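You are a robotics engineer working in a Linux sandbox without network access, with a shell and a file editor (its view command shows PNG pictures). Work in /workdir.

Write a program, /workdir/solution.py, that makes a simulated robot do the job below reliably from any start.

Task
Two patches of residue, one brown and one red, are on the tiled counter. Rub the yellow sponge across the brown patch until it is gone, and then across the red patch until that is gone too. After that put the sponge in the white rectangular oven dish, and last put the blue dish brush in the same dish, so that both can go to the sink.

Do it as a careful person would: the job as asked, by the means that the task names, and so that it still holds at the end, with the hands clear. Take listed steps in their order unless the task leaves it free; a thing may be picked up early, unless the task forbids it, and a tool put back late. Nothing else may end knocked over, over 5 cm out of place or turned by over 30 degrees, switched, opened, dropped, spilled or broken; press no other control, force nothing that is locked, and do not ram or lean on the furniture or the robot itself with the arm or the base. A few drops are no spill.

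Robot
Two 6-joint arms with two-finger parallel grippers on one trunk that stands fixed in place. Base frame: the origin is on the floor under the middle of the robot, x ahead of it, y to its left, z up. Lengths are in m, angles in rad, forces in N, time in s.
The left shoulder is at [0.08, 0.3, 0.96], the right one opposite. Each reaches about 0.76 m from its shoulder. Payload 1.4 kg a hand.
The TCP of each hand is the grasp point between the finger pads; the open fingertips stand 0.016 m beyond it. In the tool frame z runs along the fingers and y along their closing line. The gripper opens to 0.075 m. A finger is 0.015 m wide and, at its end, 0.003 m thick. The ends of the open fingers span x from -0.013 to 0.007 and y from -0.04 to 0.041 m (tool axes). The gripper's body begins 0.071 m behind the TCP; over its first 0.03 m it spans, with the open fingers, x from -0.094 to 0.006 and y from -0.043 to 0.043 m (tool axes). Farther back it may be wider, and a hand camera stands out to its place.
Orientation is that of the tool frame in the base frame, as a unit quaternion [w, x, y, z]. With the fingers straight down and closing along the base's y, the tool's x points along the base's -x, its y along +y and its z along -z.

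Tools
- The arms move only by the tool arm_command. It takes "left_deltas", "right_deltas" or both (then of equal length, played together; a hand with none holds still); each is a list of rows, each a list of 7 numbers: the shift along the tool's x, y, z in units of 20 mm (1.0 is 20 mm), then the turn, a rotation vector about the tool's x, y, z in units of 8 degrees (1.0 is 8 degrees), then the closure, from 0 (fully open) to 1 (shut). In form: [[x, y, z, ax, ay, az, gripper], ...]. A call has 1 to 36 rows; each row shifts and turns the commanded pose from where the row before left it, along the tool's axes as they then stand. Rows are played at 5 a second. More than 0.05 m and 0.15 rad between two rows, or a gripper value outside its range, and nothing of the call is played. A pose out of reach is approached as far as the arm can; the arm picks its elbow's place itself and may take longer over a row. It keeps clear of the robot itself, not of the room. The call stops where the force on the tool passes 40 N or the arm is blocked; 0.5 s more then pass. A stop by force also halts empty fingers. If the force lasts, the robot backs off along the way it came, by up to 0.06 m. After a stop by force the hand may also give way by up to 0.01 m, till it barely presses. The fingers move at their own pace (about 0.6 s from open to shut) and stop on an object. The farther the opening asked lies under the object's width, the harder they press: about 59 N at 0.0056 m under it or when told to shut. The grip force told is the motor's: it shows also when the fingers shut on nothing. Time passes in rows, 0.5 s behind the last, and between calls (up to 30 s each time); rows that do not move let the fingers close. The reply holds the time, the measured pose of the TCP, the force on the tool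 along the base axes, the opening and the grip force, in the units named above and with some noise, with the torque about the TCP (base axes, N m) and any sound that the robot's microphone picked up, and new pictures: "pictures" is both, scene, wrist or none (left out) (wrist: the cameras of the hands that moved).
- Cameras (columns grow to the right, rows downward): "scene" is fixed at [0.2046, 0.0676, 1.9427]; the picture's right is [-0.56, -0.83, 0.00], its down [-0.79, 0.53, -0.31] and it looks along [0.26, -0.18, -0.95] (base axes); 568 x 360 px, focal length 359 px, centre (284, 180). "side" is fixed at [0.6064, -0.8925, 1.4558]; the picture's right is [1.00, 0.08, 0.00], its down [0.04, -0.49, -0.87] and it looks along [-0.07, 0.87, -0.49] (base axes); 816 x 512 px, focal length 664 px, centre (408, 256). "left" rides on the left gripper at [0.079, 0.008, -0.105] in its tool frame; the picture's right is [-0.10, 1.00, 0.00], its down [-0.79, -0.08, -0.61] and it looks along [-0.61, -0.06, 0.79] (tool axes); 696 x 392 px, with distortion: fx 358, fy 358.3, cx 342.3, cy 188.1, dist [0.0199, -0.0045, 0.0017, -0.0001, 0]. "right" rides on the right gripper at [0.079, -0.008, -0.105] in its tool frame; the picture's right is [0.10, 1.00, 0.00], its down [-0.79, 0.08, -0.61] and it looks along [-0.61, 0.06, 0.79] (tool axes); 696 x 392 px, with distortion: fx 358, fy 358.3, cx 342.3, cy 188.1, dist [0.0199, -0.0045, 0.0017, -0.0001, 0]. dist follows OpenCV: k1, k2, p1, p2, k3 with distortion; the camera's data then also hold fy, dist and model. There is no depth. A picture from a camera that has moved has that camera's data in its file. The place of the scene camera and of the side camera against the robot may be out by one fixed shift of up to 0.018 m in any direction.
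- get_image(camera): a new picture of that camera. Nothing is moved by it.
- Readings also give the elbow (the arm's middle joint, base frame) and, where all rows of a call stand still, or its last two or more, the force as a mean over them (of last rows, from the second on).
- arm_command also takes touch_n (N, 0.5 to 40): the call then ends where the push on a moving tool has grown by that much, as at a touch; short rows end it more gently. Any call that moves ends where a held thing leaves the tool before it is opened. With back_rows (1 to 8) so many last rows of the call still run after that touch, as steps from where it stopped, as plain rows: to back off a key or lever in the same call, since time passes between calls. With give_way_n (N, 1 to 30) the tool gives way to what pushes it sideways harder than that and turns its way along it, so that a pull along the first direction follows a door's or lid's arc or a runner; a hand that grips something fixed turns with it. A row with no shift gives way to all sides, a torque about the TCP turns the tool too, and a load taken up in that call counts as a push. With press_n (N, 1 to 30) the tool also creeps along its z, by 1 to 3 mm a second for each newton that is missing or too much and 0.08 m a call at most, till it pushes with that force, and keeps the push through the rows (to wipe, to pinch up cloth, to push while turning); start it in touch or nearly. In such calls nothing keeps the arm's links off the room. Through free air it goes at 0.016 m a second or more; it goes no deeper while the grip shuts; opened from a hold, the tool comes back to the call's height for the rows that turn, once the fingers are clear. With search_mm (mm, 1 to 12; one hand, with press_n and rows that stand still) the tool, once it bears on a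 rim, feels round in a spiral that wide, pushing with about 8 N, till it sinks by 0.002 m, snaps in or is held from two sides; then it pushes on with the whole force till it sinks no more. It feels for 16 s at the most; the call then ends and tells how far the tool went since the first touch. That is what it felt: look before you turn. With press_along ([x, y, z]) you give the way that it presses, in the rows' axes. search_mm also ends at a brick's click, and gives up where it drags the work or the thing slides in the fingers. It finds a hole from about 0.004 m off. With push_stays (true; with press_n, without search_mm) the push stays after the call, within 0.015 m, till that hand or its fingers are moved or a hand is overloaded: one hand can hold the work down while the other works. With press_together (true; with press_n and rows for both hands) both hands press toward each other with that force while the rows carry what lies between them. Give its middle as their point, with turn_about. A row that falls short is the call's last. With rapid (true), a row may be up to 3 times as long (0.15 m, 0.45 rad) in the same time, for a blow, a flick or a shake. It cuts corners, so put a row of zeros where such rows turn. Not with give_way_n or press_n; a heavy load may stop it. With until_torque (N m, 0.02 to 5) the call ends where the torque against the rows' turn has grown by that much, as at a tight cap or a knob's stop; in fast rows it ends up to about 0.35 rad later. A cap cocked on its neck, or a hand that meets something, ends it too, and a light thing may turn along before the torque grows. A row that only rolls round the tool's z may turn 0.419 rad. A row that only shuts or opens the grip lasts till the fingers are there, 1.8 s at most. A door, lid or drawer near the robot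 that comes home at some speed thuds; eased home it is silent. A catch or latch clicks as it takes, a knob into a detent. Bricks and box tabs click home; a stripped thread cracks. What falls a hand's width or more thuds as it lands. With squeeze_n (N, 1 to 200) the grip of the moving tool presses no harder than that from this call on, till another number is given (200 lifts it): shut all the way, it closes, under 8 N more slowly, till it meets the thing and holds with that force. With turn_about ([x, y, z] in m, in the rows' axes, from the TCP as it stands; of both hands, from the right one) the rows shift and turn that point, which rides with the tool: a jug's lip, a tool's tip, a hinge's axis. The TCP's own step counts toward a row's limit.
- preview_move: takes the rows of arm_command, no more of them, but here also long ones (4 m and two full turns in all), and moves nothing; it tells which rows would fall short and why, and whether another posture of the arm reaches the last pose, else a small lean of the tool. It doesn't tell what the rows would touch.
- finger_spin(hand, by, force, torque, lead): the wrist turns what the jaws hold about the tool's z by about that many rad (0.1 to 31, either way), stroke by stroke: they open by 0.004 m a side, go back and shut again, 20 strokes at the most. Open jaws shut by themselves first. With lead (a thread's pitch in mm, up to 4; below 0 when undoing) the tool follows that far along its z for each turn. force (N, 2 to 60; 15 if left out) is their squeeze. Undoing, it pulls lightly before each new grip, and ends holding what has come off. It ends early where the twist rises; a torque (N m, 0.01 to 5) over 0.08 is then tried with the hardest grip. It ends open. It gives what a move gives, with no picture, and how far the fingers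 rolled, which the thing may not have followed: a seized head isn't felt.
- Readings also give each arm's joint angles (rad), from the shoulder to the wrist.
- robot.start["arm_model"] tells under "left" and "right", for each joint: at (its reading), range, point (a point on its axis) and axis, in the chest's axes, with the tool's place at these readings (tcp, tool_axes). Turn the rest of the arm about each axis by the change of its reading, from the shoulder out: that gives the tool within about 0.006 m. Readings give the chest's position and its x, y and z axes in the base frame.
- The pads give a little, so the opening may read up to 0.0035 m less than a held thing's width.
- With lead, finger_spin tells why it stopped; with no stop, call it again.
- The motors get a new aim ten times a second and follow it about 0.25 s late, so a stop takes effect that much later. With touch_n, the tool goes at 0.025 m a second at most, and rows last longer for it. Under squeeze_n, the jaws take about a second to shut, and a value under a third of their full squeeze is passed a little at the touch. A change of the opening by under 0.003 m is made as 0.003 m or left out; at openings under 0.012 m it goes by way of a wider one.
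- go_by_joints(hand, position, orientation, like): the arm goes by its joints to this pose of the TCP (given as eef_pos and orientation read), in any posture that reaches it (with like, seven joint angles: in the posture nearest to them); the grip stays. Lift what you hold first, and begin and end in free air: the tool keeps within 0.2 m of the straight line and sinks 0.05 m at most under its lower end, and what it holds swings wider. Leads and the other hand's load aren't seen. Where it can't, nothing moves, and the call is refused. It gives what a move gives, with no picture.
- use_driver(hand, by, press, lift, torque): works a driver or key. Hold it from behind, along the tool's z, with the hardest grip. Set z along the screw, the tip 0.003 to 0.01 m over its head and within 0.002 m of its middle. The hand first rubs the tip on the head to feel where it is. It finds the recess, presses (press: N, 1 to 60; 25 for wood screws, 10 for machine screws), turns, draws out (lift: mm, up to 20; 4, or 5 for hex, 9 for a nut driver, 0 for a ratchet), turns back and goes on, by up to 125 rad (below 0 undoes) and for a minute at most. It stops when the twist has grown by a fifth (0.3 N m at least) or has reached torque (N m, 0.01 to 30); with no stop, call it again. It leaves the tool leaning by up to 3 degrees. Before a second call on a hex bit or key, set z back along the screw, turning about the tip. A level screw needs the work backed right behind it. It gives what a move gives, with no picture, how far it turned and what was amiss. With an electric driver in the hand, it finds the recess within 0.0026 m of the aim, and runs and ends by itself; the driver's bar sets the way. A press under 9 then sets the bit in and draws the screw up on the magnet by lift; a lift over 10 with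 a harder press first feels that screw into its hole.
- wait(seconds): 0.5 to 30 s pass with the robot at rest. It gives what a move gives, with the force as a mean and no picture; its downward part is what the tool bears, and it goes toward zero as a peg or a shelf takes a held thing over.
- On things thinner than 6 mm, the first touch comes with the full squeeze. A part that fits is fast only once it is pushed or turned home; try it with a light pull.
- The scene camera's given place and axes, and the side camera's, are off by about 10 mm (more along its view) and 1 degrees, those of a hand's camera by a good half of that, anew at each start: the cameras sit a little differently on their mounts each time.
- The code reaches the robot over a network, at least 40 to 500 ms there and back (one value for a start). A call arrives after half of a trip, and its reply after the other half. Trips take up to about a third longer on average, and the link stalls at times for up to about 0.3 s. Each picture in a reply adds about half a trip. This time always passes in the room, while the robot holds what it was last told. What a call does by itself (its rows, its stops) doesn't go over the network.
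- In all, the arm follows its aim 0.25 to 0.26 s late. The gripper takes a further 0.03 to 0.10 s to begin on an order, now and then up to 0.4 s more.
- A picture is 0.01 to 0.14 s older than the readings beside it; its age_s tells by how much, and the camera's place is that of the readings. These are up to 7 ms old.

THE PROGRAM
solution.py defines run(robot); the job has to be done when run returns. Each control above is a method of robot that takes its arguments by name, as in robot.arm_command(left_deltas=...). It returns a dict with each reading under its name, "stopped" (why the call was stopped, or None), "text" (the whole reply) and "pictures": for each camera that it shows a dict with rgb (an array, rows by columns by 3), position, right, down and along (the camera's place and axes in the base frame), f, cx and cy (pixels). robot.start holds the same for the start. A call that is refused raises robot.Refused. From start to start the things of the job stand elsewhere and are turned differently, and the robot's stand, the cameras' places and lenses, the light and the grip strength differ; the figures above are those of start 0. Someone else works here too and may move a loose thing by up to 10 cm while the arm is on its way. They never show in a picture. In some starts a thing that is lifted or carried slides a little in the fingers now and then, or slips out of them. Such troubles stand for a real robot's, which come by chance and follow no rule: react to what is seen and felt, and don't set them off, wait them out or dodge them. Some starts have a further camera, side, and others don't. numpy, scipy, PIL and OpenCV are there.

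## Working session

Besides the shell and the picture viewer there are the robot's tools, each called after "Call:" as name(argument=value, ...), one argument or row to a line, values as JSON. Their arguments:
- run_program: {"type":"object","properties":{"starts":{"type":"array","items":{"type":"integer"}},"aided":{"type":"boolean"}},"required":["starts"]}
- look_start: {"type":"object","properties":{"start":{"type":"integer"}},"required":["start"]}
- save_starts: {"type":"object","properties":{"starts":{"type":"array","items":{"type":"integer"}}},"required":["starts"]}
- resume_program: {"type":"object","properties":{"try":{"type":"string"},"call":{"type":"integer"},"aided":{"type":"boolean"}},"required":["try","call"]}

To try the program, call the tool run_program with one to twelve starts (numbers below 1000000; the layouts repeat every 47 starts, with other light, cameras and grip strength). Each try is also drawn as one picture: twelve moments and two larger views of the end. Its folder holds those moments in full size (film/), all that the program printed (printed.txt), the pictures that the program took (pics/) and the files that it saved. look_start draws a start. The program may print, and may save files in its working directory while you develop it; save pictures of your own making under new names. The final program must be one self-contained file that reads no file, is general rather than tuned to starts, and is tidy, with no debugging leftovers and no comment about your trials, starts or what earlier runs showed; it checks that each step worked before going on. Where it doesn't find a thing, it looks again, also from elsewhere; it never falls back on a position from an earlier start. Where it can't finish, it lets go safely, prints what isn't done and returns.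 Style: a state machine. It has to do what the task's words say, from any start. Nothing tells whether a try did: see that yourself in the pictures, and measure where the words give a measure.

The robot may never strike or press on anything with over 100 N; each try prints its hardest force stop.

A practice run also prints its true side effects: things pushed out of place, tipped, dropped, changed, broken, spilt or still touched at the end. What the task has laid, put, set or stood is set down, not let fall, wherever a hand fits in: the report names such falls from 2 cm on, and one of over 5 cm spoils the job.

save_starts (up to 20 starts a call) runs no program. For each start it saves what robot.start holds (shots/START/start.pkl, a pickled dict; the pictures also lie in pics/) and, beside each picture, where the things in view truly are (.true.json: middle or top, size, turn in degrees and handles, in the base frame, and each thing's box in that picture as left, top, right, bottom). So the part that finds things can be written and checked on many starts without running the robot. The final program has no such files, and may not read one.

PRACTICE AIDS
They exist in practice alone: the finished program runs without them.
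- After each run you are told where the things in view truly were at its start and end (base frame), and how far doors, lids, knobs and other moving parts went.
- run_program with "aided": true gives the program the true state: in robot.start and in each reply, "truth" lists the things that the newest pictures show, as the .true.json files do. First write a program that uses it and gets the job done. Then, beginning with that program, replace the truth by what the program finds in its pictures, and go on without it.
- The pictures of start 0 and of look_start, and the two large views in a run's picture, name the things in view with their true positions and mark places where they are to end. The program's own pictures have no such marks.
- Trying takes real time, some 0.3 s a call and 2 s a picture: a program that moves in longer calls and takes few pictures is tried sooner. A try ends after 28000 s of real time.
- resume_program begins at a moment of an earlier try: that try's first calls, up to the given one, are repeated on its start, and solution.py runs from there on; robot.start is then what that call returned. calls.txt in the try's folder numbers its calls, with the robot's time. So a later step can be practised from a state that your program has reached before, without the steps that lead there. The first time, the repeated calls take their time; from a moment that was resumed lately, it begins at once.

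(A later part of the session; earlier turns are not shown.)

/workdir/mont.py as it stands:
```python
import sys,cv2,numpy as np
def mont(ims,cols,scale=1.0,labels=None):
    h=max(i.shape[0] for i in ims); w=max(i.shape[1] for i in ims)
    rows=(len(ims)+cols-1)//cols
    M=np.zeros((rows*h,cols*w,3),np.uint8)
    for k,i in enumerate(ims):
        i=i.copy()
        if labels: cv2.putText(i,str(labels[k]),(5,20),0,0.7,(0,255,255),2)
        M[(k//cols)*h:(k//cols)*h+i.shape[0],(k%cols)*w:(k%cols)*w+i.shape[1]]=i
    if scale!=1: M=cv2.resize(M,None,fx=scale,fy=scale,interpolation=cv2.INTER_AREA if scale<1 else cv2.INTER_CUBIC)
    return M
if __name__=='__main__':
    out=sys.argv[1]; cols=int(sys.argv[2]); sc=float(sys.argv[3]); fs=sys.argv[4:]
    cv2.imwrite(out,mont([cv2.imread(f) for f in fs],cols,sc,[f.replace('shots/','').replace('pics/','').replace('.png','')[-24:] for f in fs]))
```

View /workdir/v/a.png

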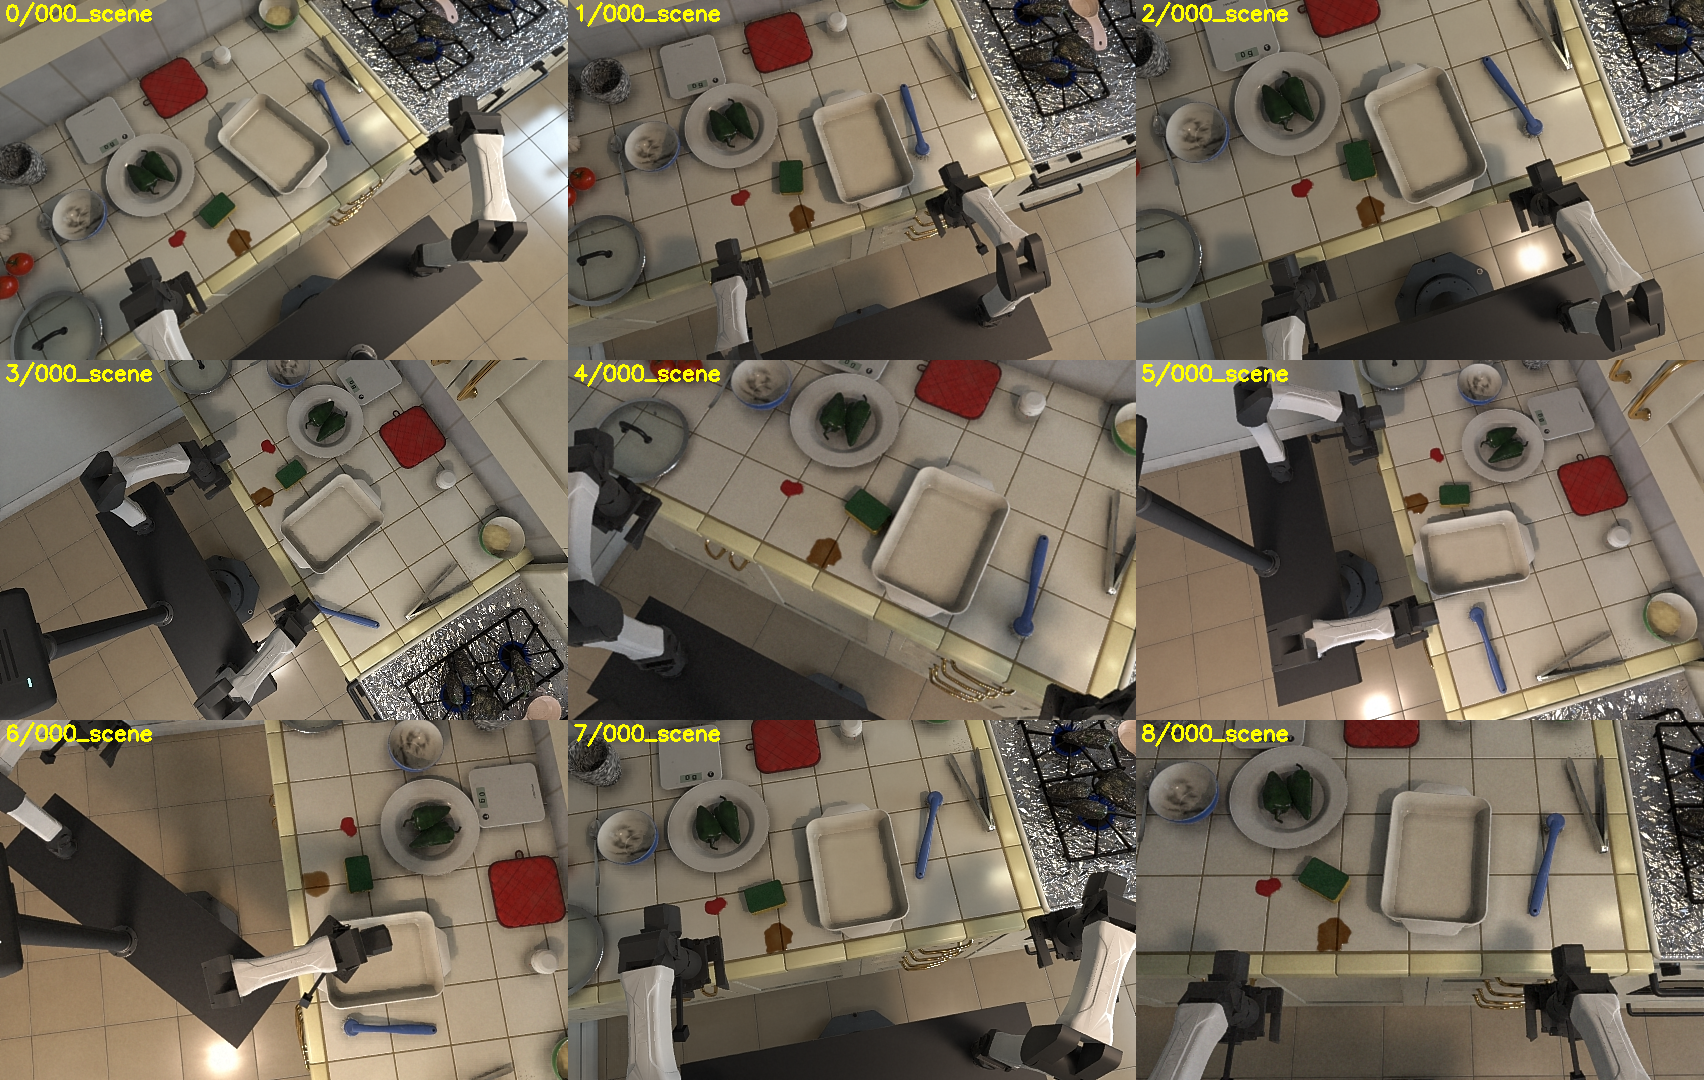

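View /workdir/v/b.png

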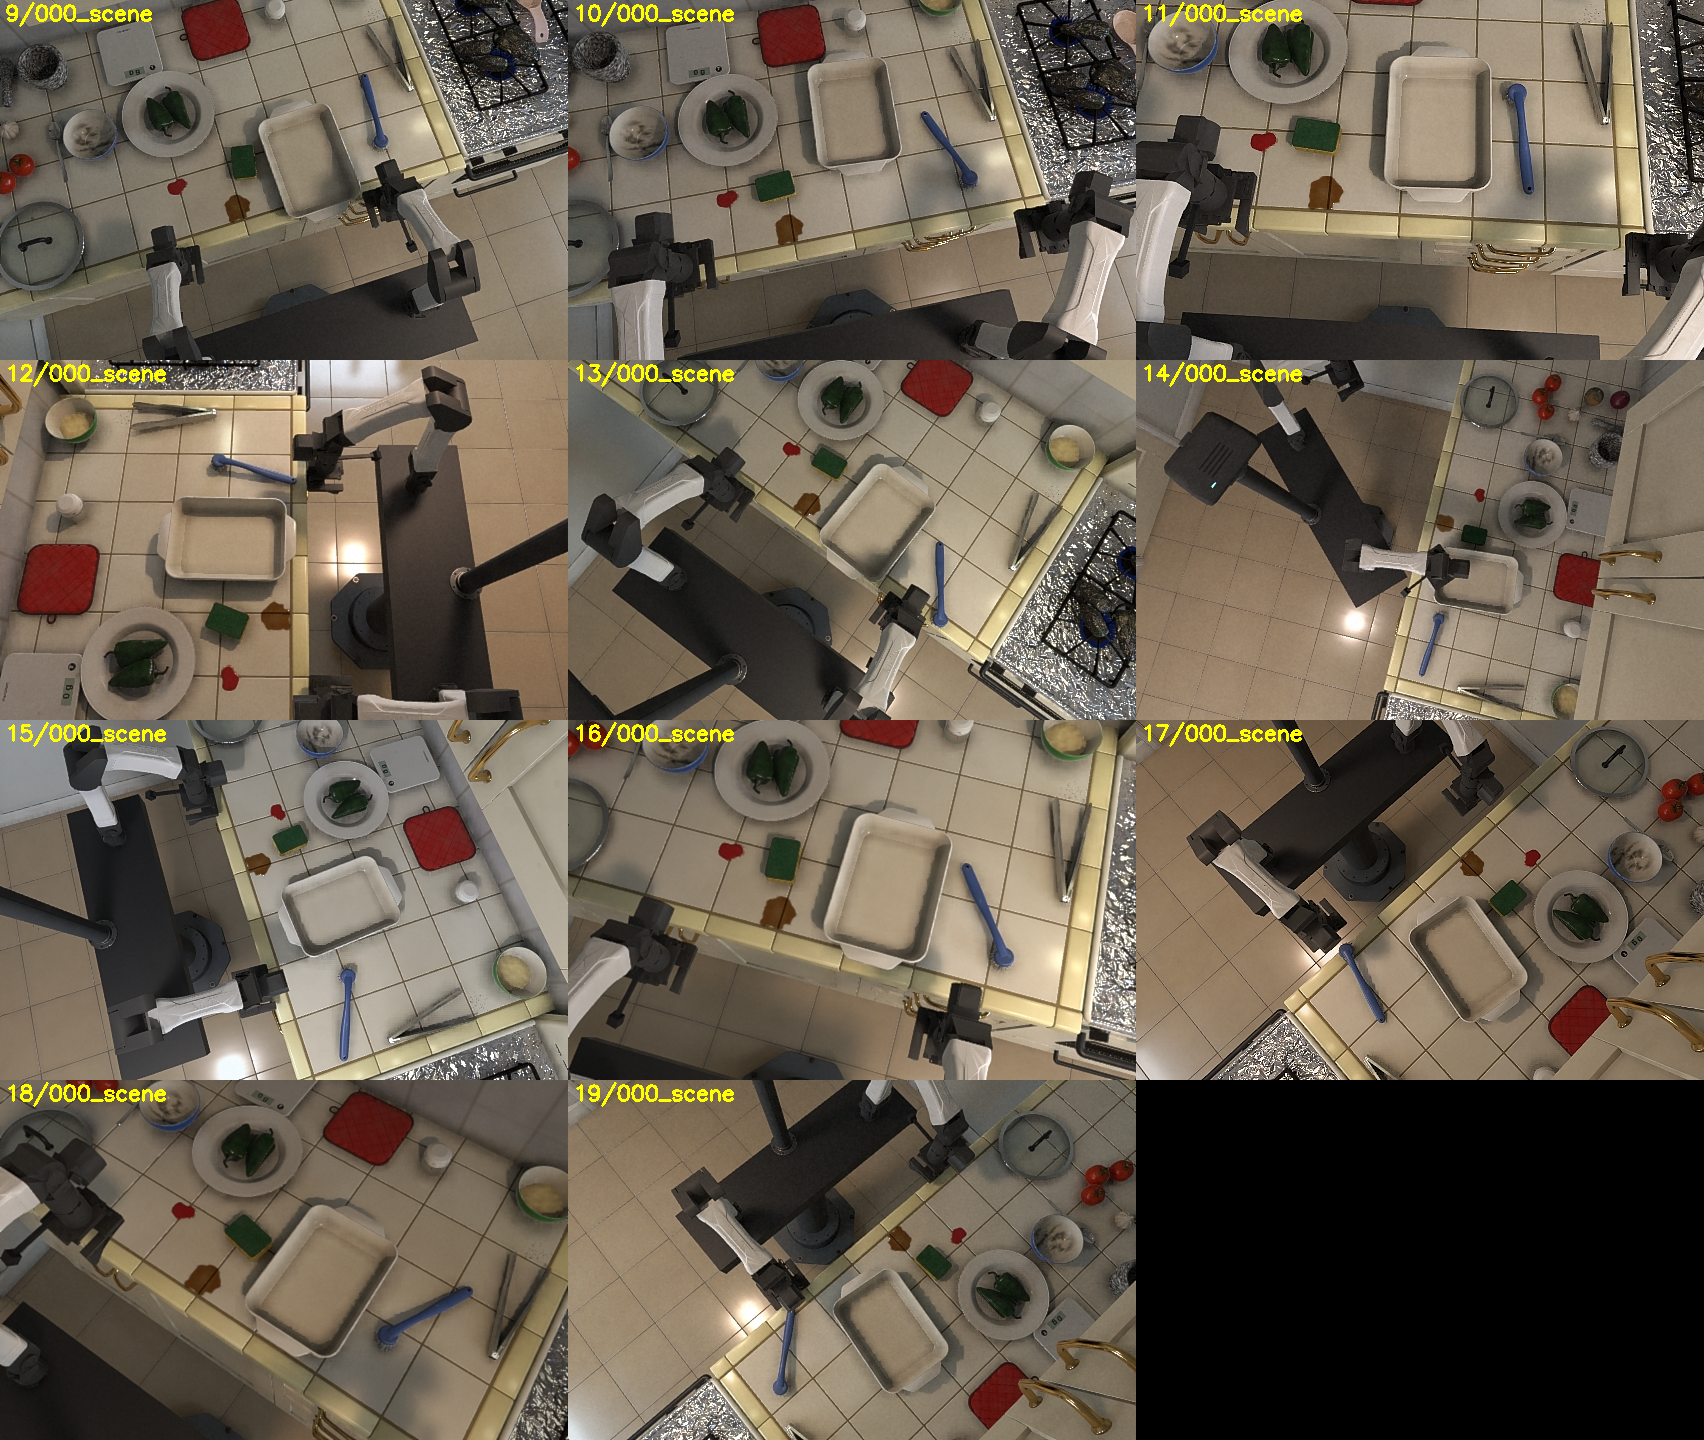

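Call:
save_starts(
  starts=[20,21,22,23,24,25,26,27,28,29,30,31,32,33,34,35,36,37,38,39],
)

```text
shots/20: start.pkl, pics/000_scene.true.json, pics/000_right.true.json, pics/000_left.true.json, pics/000_side.true.json
shots/21: start.pkl, pics/000_scene.true.json, pics/000_right.true.json, pics/000_left.true.json, pics/000_side.true.json
shots/22: start.pkl, pics/000_scene.true.json, pics/000_right.true.json, pics/000_left.true.json, pics/000_side.true.json
shots/23: start.pkl, pics/000_scene.true.json, pics/000_right.true.json, pics/000_left.true.json, pics/000_side.true.json
shots/24: start.pkl, pics/000_scene.true.json, pics/000_right.true.json, pics/000_left.true.json, pics/000_side.true.json
shots/25: start.pkl, pics/000_scene.true.json, pics/000_right.true.json, pics/000_left.true.json, pics/000_side.true.json
shots/26: start.pkl, pics/000_scene.true.json, pics/000_right.true.json, pics/000_left.true.json, pics/000_side.true.json
shots/27: start.pkl, pics/000_scene.true.json, pics/000_right.true.json, pics/000_left.true.json, pics/000_side.true.json
shots/28: start.pkl, pics/000_scene.true.json, pics/000_right.true.json, pics/000_left.true.json, pics/000_side.true.json
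shots/29: start.pkl, pics/000_scene.true.json, pics/000_right.true.json, pics/000_left.true.json, pics/000_side.true.json
shots/30: start.pkl, pics/000_scene.true.json, pics/000_right.true.json, pics/000_left.true.json, pics/000_side.true.json
shots/31: start.pkl, pics/000_scene.true.json, pics/000_right.true.json, pics/000_left.true.json, pics/000_side.true.json
shots/32: start.pkl, pics/000_scene.true.json, pics/000_right.true.json, pics/000_left.true.json, pics/000_side.true.json
shots/33: start.pkl, pics/000_scene.true.json, pics/000_right.true.json, pics/000_left.true.json, pics/000_side.true.json
shots/34: start.pkl, pics/000_scene.true.json, pics/000_right.true.json, pics/000_left.true.json, pics/000_side.true.json
shots/35: start.pkl, pics/000_scene.true.json, pics/000_right.true.json, pics/000_left.true.json, pics/000_side.true.json
shots/36: start.pkl, pics/000_scene.true.json, pics/000_right.true.json, pics/000_left.true.json, pics/000_side.true.json
shots/37: start.pkl, pics/000_scene.true.json, pics/000_right.true.json, pics/000_left.true.json, pics/000_side.true.json
shots/38: start.pkl, pics/000_scene.true.json, pics/000_right.true.json, pics/000_left.true.json, pics/000_side.true.json
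shots/39: start.pkl, pics/000_scene.true.json, pics/000_right.true.json, pics/000_left.true.json, pics/000_side.true.json
```

Call:
save_starts(
  starts=[40,41,42,43,44,45,46,47,48,53,61,100,108,1001,2002,3003,4004,5005,6006,7007],
)

```text
shots/40: start.pkl, pics/000_scene.true.json, pics/000_right.true.json, pics/000_left.true.json, pics/000_side.true.json
shots/41: start.pkl, pics/000_scene.true.json, pics/000_right.true.json, pics/000_left.true.json, pics/000_side.true.json
shots/42: start.pkl, pics/000_scene.true.json, pics/000_right.true.json, pics/000_left.true.json, pics/000_side.true.json
shots/43: start.pkl, pics/000_scene.true.json, pics/000_right.true.json, pics/000_left.true.json, pics/000_side.true.json
shots/44: start.pkl, pics/000_scene.true.json, pics/000_right.true.json, pics/000_left.true.json, pics/000_side.true.json
shots/45: start.pkl, pics/000_scene.true.json, pics/000_right.true.json, pics/000_left.true.json, pics/000_side.true.json
shots/46: start.pkl, pics/000_scene.true.json, pics/000_right.true.json, pics/000_left.true.json, pics/000_side.true.json
shots/47: start.pkl, pics/000_scene.true.json, pics/000_right.true.json, pics/000_left.true.json, pics/000_side.true.json
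shots/48: start.pkl, pics/000_scene.true.json, pics/000_right.true.json, pics/000_left.true.json, pics/000_side.true.json
shots/53: start.pkl, pics/000_scene.true.json, pics/000_right.true.json, pics/000_left.true.json, pics/000_side.true.json
shots/61: start.pkl, pics/000_scene.true.json, pics/000_right.true.json, pics/000_left.true.json, pics/000_side.true.json
shots/100: start.pkl, pics/000_scene.true.json, pics/000_right.true.json, pics/000_left.true.json, pics/000_side.true.json
shots/108: start.pkl, pics/000_scene.true.json, pics/000_right.true.json, pics/000_left.true.json, pics/000_side.true.json
shots/1001: start.pkl, pics/000_scene.true.json, pics/000_right.true.json, pics/000_left.true.json, pics/000_side.true.json
shots/2002: start.pkl, pics/000_scene.true.json, pics/000_right.true.json, pics/000_left.true.json, pics/000_side.true.json
shots/3003: start.pkl, pics/000_scene.true.json, pics/000_right.true.json, pics/000_left.true.json, pics/000_side.true.json
shots/4004: start.pkl, pics/000_scene.true.json, pics/000_right.true.json, pics/000_left.true.json, pics/000_side.true.json
shots/5005: start.pkl, pics/000_scene.true.json, pics/000_right.true.json, pics/000_left.true.json, pics/000_side.true.json
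shots/6006: start.pkl, pics/000_scene.true.json, pics/000_right.true.json, pics/000_left.true.json, pics/000_side.true.json
shots/7007: start.pkl, pics/000_scene.true.json, pics/000_right.true.json, pics/000_left.true.json, pics/000_side.true.json
```

```bash
cd /workdir; python3 mont.py v/a.png 4 0.8 shots/{20..35}/pics/000_scene.png;  python3 mont.py v/b.png 4 0.8 shots/{36..48}/pics/000_scene.png shots/{53,61,100}/pics/000_scene.png
python3 - <<'E'
import json,pickle,numpy as np,os
for s in sorted(map(int,os.listdir('shots'))):
    d=pickle.load(open(f'shots/{s}/start.pkl','rb'))
    t={x['name']:x for x in json.load(open(f'shots/{s}/pics/000_scene.true.json'))['things']}
    if s<20: continue
    sp=t.get('sponge'); c=np.array(sp['corners']); e=c[1]-c[0]; e2=c[2]-c[1]
    if np.hypot(*e[:2])<np.hypot(*e2[:2]): e=e2
    print(s,s%47,len(d['pictures']),np.round(d['left_eef_pos'],2),np.round(d['right_eef_pos'],2),'sp',sp['centre'],round(np.degrees(np.arctan2(e[1],e[0]))%180),'dish',t['oven dish']['centre'][:2],t['oven dish']['yaw'],'br',t['dish brush']['centre'],t['dish brush']['yaw'])
E
```

```text
20 20 4 [0.31 0.3  0.89] [ 0.31 -0.3   0.88] sp [0.59, 0.097, 0.928] 111 dish [0.6, -0.12] 0.0 br [0.555, -0.39, 0.932] -71.0
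21 21 4 [0.3  0.3  0.89] [ 0.31 -0.3   0.88] sp [0.592, 0.155, 0.928] 90 dish [0.696, -0.117] 7.0 br [0.653, -0.298, 0.932] 177.0
22 22 4 [0.31 0.3  0.88] [ 0.31 -0.3   0.88] sp [0.637, 0.113, 0.928] 18 dish [0.616, -0.112] -172.0 br [0.536, -0.366, 0.932] 146.0
23 23 4 [0.31 0.3  0.89] [ 0.31 -0.3   0.88] sp [0.579, 0.069, 0.928] 103 dish [0.585, -0.137] -4.0 br [0.634, -0.351, 0.932] 176.0
24 24 4 [0.31 0.3  0.88] [ 0.31 -0.3   0.88] sp [0.586, 0.043, 0.928] 168 dish [0.623, -0.17] -11.0 br [0.55, -0.459, 0.932] -110.0
25 25 4 [0.31 0.3  0.88] [ 0.31 -0.3   0.88] sp [0.638, 0.108, 0.928] 27 dish [0.65, -0.07] 0.0 br [0.672, -0.272, 0.932] 165.0
26 26 4 [0.31 0.3  1.03] [ 0.24 -0.46  1.03] sp [0.539, 0.103, 0.928] 175 dish [0.502, -0.122] 179.0 br [0.527, -0.403, 0.932] -73.0
27 27 4 [0.3  0.3  0.89] [ 0.31 -0.3   0.88] sp [0.589, 0.062, 0.928] 151 dish [0.579, -0.117] 180.0 br [0.514, -0.333, 0.932] -156.0
28 28 4 [0.3  0.3  0.89] [ 0.31 -0.3   0.88] sp [0.592, 0.063, 0.928] 90 dish [0.649, -0.167] -4.0 br [0.654, -0.391, 0.932] -173.0
29 29 4 [0.3  0.3  0.89] [ 0.31 -0.3   0.88] sp [0.593, 0.25, 0.928] 173 dish [0.554, -0.002] 8.0 br [0.587, -0.275, 0.932] -175.0
30 30 4 [0.31 0.3  0.89] [ 0.31 -0.3   0.88] sp [0.644, 0.154, 0.928] 52 dish [0.65, -0.07] 0.0 br [0.639, -0.303, 0.932] 173.0
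31 31 4 [0.31 0.3  0.88] [ 0.31 -0.3   0.88] sp [0.592, 0.113, 0.928] 1 dish [0.578, -0.099] -172.0 br [0.525, -0.379, 0.932] 122.0
32 32 4 [0.31 0.3  0.88] [ 0.29 -0.38  0.88] sp [0.603, 0.069, 0.928] 100 dish [0.52, -0.154] 8.0 br [0.573, -0.394, 0.932] 23.0
33 33 4 [0.31 0.3  0.88] [ 0.31 -0.3   0.88] sp [0.61, 0.055, 0.928] 97 dish [0.6, -0.12] 0.0 br [0.54, -0.304, 0.932] 164.0
34 34 4 [0.31 0.3  0.89] [ 0.31 -0.3   0.88] sp [0.639, 0.106, 0.928] 86 dish [0.61, -0.114] 1.0 br [0.544, -0.316, 0.932] -26.0
35 35 4 [0.31 0.3  0.89] [ 0.31 -0.3   0.88] sp [0.585, 0.061, 0.928] 102 dish [0.6, -0.17] 0.0 br [0.598, -0.374, 0.932] 157.0
36 36 4 [0.31 0.3  0.88] [ 0.31 -0.3   0.88] sp [0.591, 0.058, 0.928] 162 dish [0.6, -0.12] 0.0 br [0.669, -0.347, 0.932] 17.0
37 37 4 [0.31 0.3  0.89] [ 0.31 -0.3   0.88] sp [0.582, 0.029, 0.928] 106 dish [0.61, -0.158] -3.0 br [0.545, -0.475, 0.932] -58.0
38 38 4 [0.31 0.3  0.88] [ 0.31 -0.3   0.88] sp [0.594, 0.16, 0.928] 23 dish [0.568, -0.042] 5.0 br [0.527, -0.356, 0.932] 68.0
39 39 4 [0.31 0.3  0.88] [ 0.3  -0.3   0.88] sp [0.595, 0.079, 0.928] 2 dish [0.6, -0.12] 0.0 br [0.512, -0.382, 0.932] 17.0
40 40 4 [0.3  0.3  0.88] [ 0.3  -0.3   0.88] sp [0.59, 0.08, 0.928] 0 dish [0.642, -0.126] 3.0 br [0.576, -0.302, 0.932] -179.0
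41 41 4 [0.3  0.3  1.03] [ 0.24 -0.46  1.03] sp [0.545, 0.143, 0.928] 0 dish [0.545, -0.14] -4.0 br [0.572, -0.346, 0.932] 18.0
42 42 4 [0.31 0.3  1.03] [ 0.24 -0.46  1.03] sp [0.545, 0.163, 0.928] 80 dish [0.613, -0.081] 172.0 br [0.532, -0.358, 0.932] 82.0
43 43 4 [0.31 0.3  1.03] [ 0.24 -0.46  1.03] sp [0.53, 0.072, 0.928] 0 dish [0.55, -0.17] 0.0 br [0.547, -0.381, 0.932] -155.0
44 44 4 [0.31 0.3  1.03] [ 0.24 -0.46  1.03] sp [0.523, -0.404, 0.928] 44 dish [0.339, -0.58] -45.0 br [0.184, -0.669, 0.932] 128.0
45 45 4 [0.31 0.3  0.89] [ 0.31 -0.3   0.88] sp [0.64, 0.147, 0.928] 125 dish [0.67, -0.078] 178.0 br [0.627, -0.274, 0.932] 173.0
46 46 4 [0.31 0.3  1.03] [ 0.24 -0.46  1.03] sp [0.504, -0.414, 0.928] 32 dish [0.418, -0.614] -45.0 br [0.226, -0.728, 0.932] 121.0
47 0 4 [0.31 0.3  1.03] [ 0.24 -0.46  1.03] sp [0.531, 0.105, 0.928] 101 dish [0.607, -0.146] -165.0 br [0.604, -0.37, 0.932] -10.0
48 1 4 [0.3  0.3  0.89] [ 0.31 -0.3   0.88] sp [0.587, 0.095, 0.928] 164 dish [0.6, -0.12] 0.0 br [0.645, -0.297, 0.932] 174.0
53 6 4 [0.31 0.3  1.03] [ 0.24 -0.46  1.03] sp [0.49, -0.405, 0.928] 45 dish [0.339, -0.58] -45.0 br [0.214, -0.707, 0.932] 125.0
61 14 4 [0.31 0.3  1.03] [ 0.24 -0.46  1.03] sp [0.474, -0.431, 0.928] 135 dish [0.381, -0.581] -40.0 br [0.113, -0.696, 0.932] 41.0
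100 6 4 [0.31 0.3  1.03] [ 0.24 -0.46  1.03] sp [0.49, -0.405, 0.928] 45 dish [0.339, -0.58] -45.0 br [0.214, -0.707, 0.932] 125.0
108 14 4 [0.31 0.3  1.03] [ 0.24 -0.46  1.03] sp [0.474, -0.431, 0.928] 135 dish [0.381, -0.581] -40.0 br [0.113, -0.696, 0.932] 41.0
1001 14 4 [0.31 0.3  1.03] [ 0.24 -0.46  1.03] sp [0.474, -0.431, 0.928] 135 dish [0.381, -0.581] -40.0 br [0.113, -0.696, 0.932] 41.0
2002 28 4 [0.3  0.3  0.89] [ 0.31 -0.3   0.88] sp [0.592, 0.063, 0.928] 90 dish [0.649, -0.167] -4.0 br [0.654, -0.391, 0.932] -173.0
3003 42 4 [0.31 0.3  1.03] [ 0.24 -0.46  1.03] sp [0.545, 0.163, 0.928] 80 dish [0.613, -0.081] 172.0 br [0.532, -0.358, 0.932] 82.0
4004 9 4 [0.31 0.3  0.89] [ 0.31 -0.3   0.88] sp [0.588, 0.047, 0.928] 170 dish [0.533, -0.129] -178.0 br [0.626, -0.363, 0.932] 173.0
5005 23 4 [0.31 0.3  0.89] [ 0.31 -0.3   0.88] sp [0.579, 0.069, 0.928] 103 dish [0.585, -0.137] -4.0 br [0.634, -0.351, 0.932] 176.0
6006 37 4 [0.31 0.3  0.89] [ 0.31 -0.3   0.88] sp [0.582, 0.029, 0.928] 106 dish [0.61, -0.158] -3.0 br [0.545, -0.475, 0.932] -58.0
7007 4 4 [0.24 0.46 1.03] [ 0.24 -0.46  1.03] sp [0.549, 0.056, 0.928] 77 dish [0.55, -0.12] 0.0 br [0.549, -0.34, 0.932] -174.0
```

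View /workdir/v/a.png

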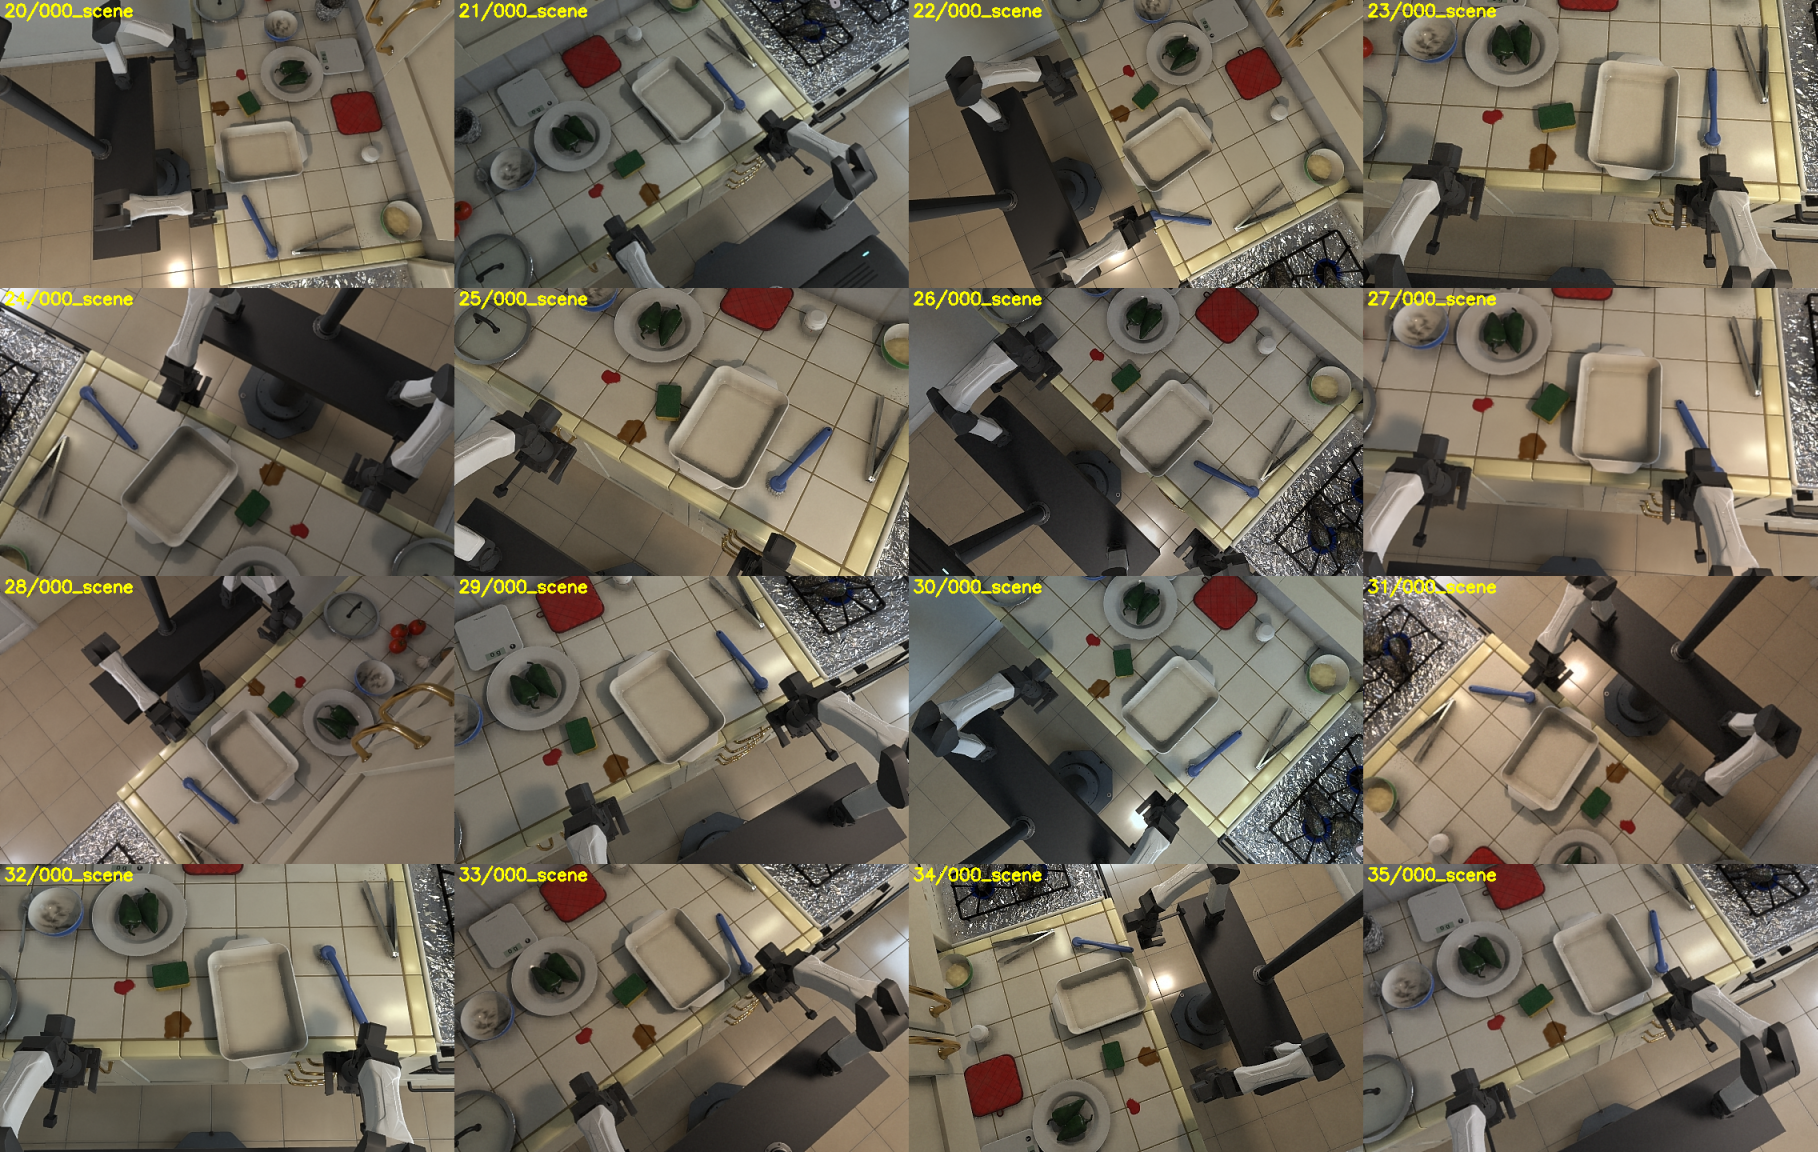

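View /workdir/v/b.png

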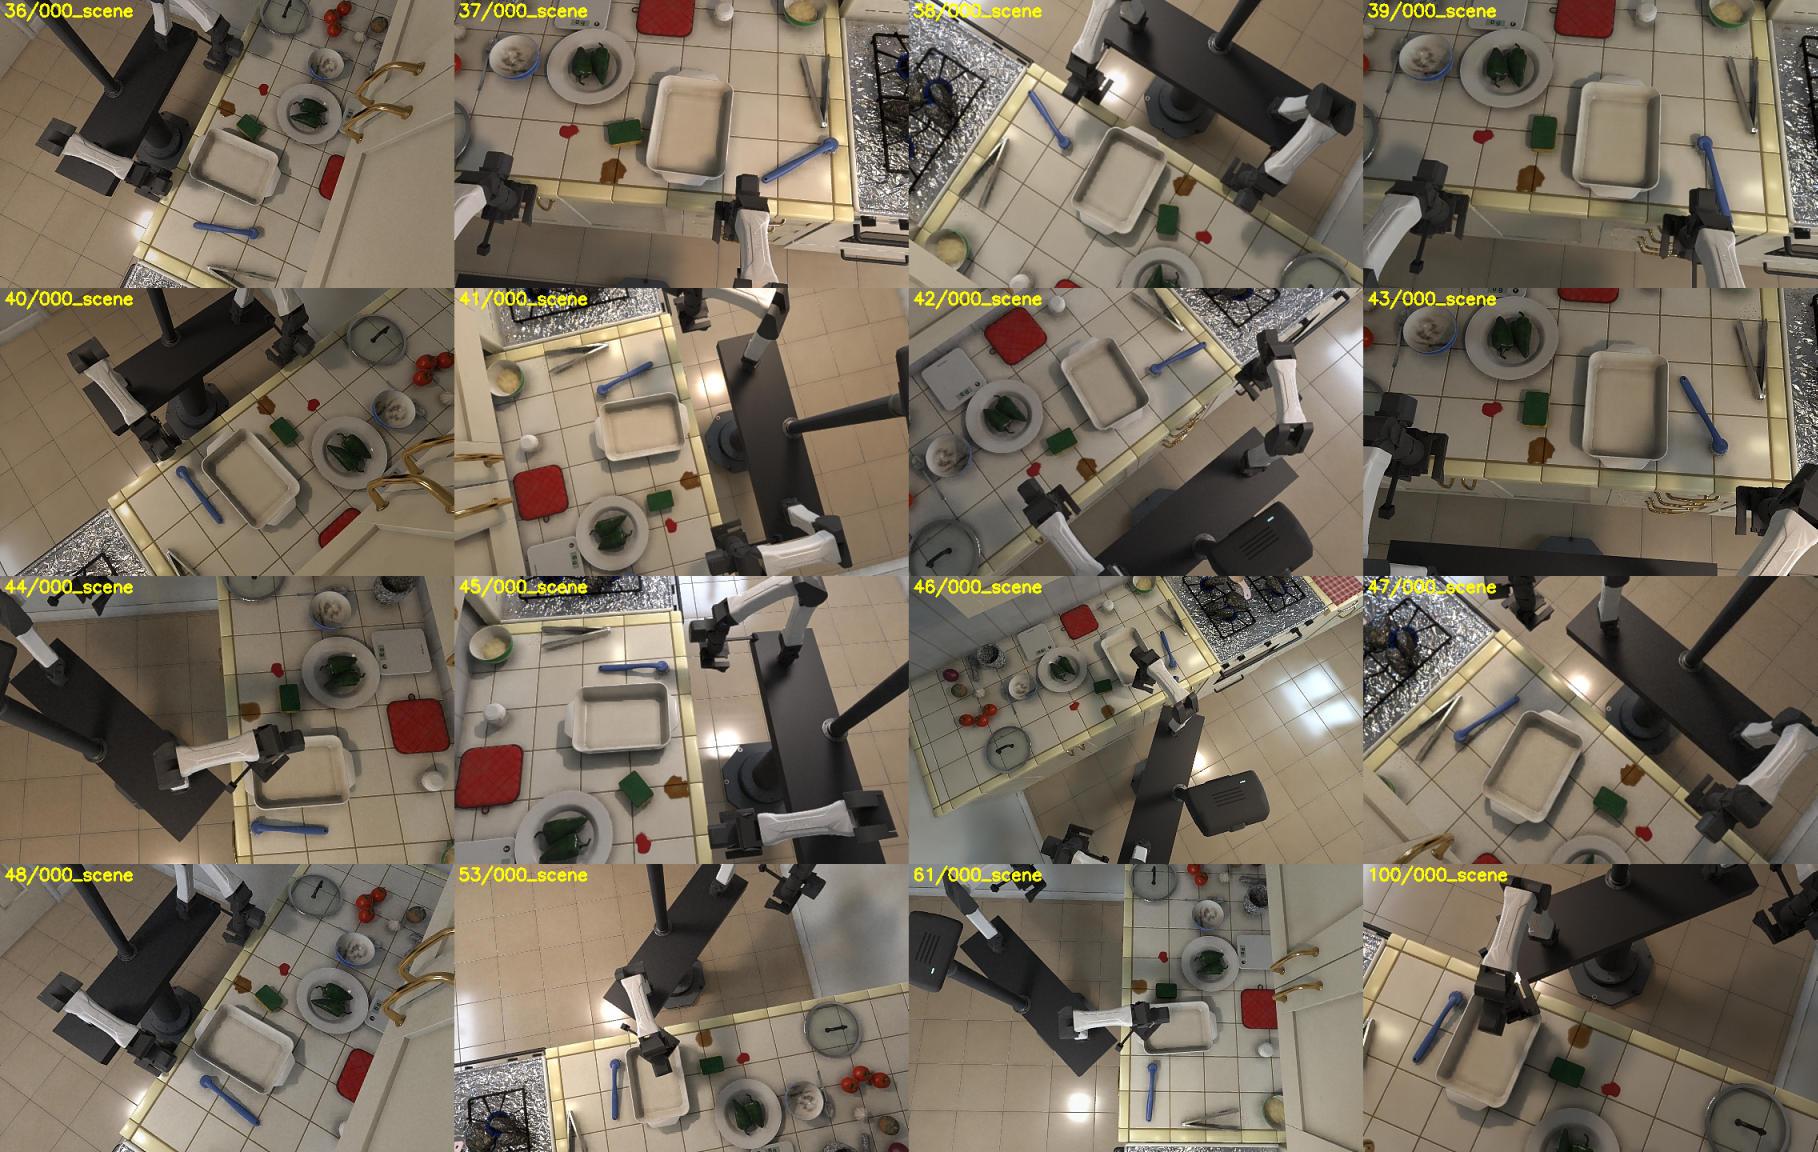

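```bash
cd /workdir; python3 mont.py v/a.png 3 0.8 shots/{1,2,3,4,5,6,7,8,14}/pics/000_side.png
python3 - <<'E'
import pickle,numpy as np,cv2
d=pickle.load(open('shots/0/start.pkl','rb'))
p=d['pictures']['side']
def proj(p,X):
    v=np.array(X)-p['position']; z=v@p['along']; return p['cx']+p['f']*(v@p['right'])/z,p['cy']+p['f']*(v@p['down'])/z
im=cv2.resize(p['rgb'][:,:,::-1],None,fx=4,fy=4,interpolation=cv2.INTER_CUBIC)
for X in [d['left_eef_pos'],d['pictures']['left']['position']]+[np.array(q)+[0,0,.96] for q in d['arm_model']['left']['point']]:
    u,v=proj(p,X); cv2.circle(im,(int(u*4),int(v*4)),5,(0,0,255),-1)
cv2.imwrite('v/b.png',im[0:900,500:1700])
E
```

```text
(no output)
```

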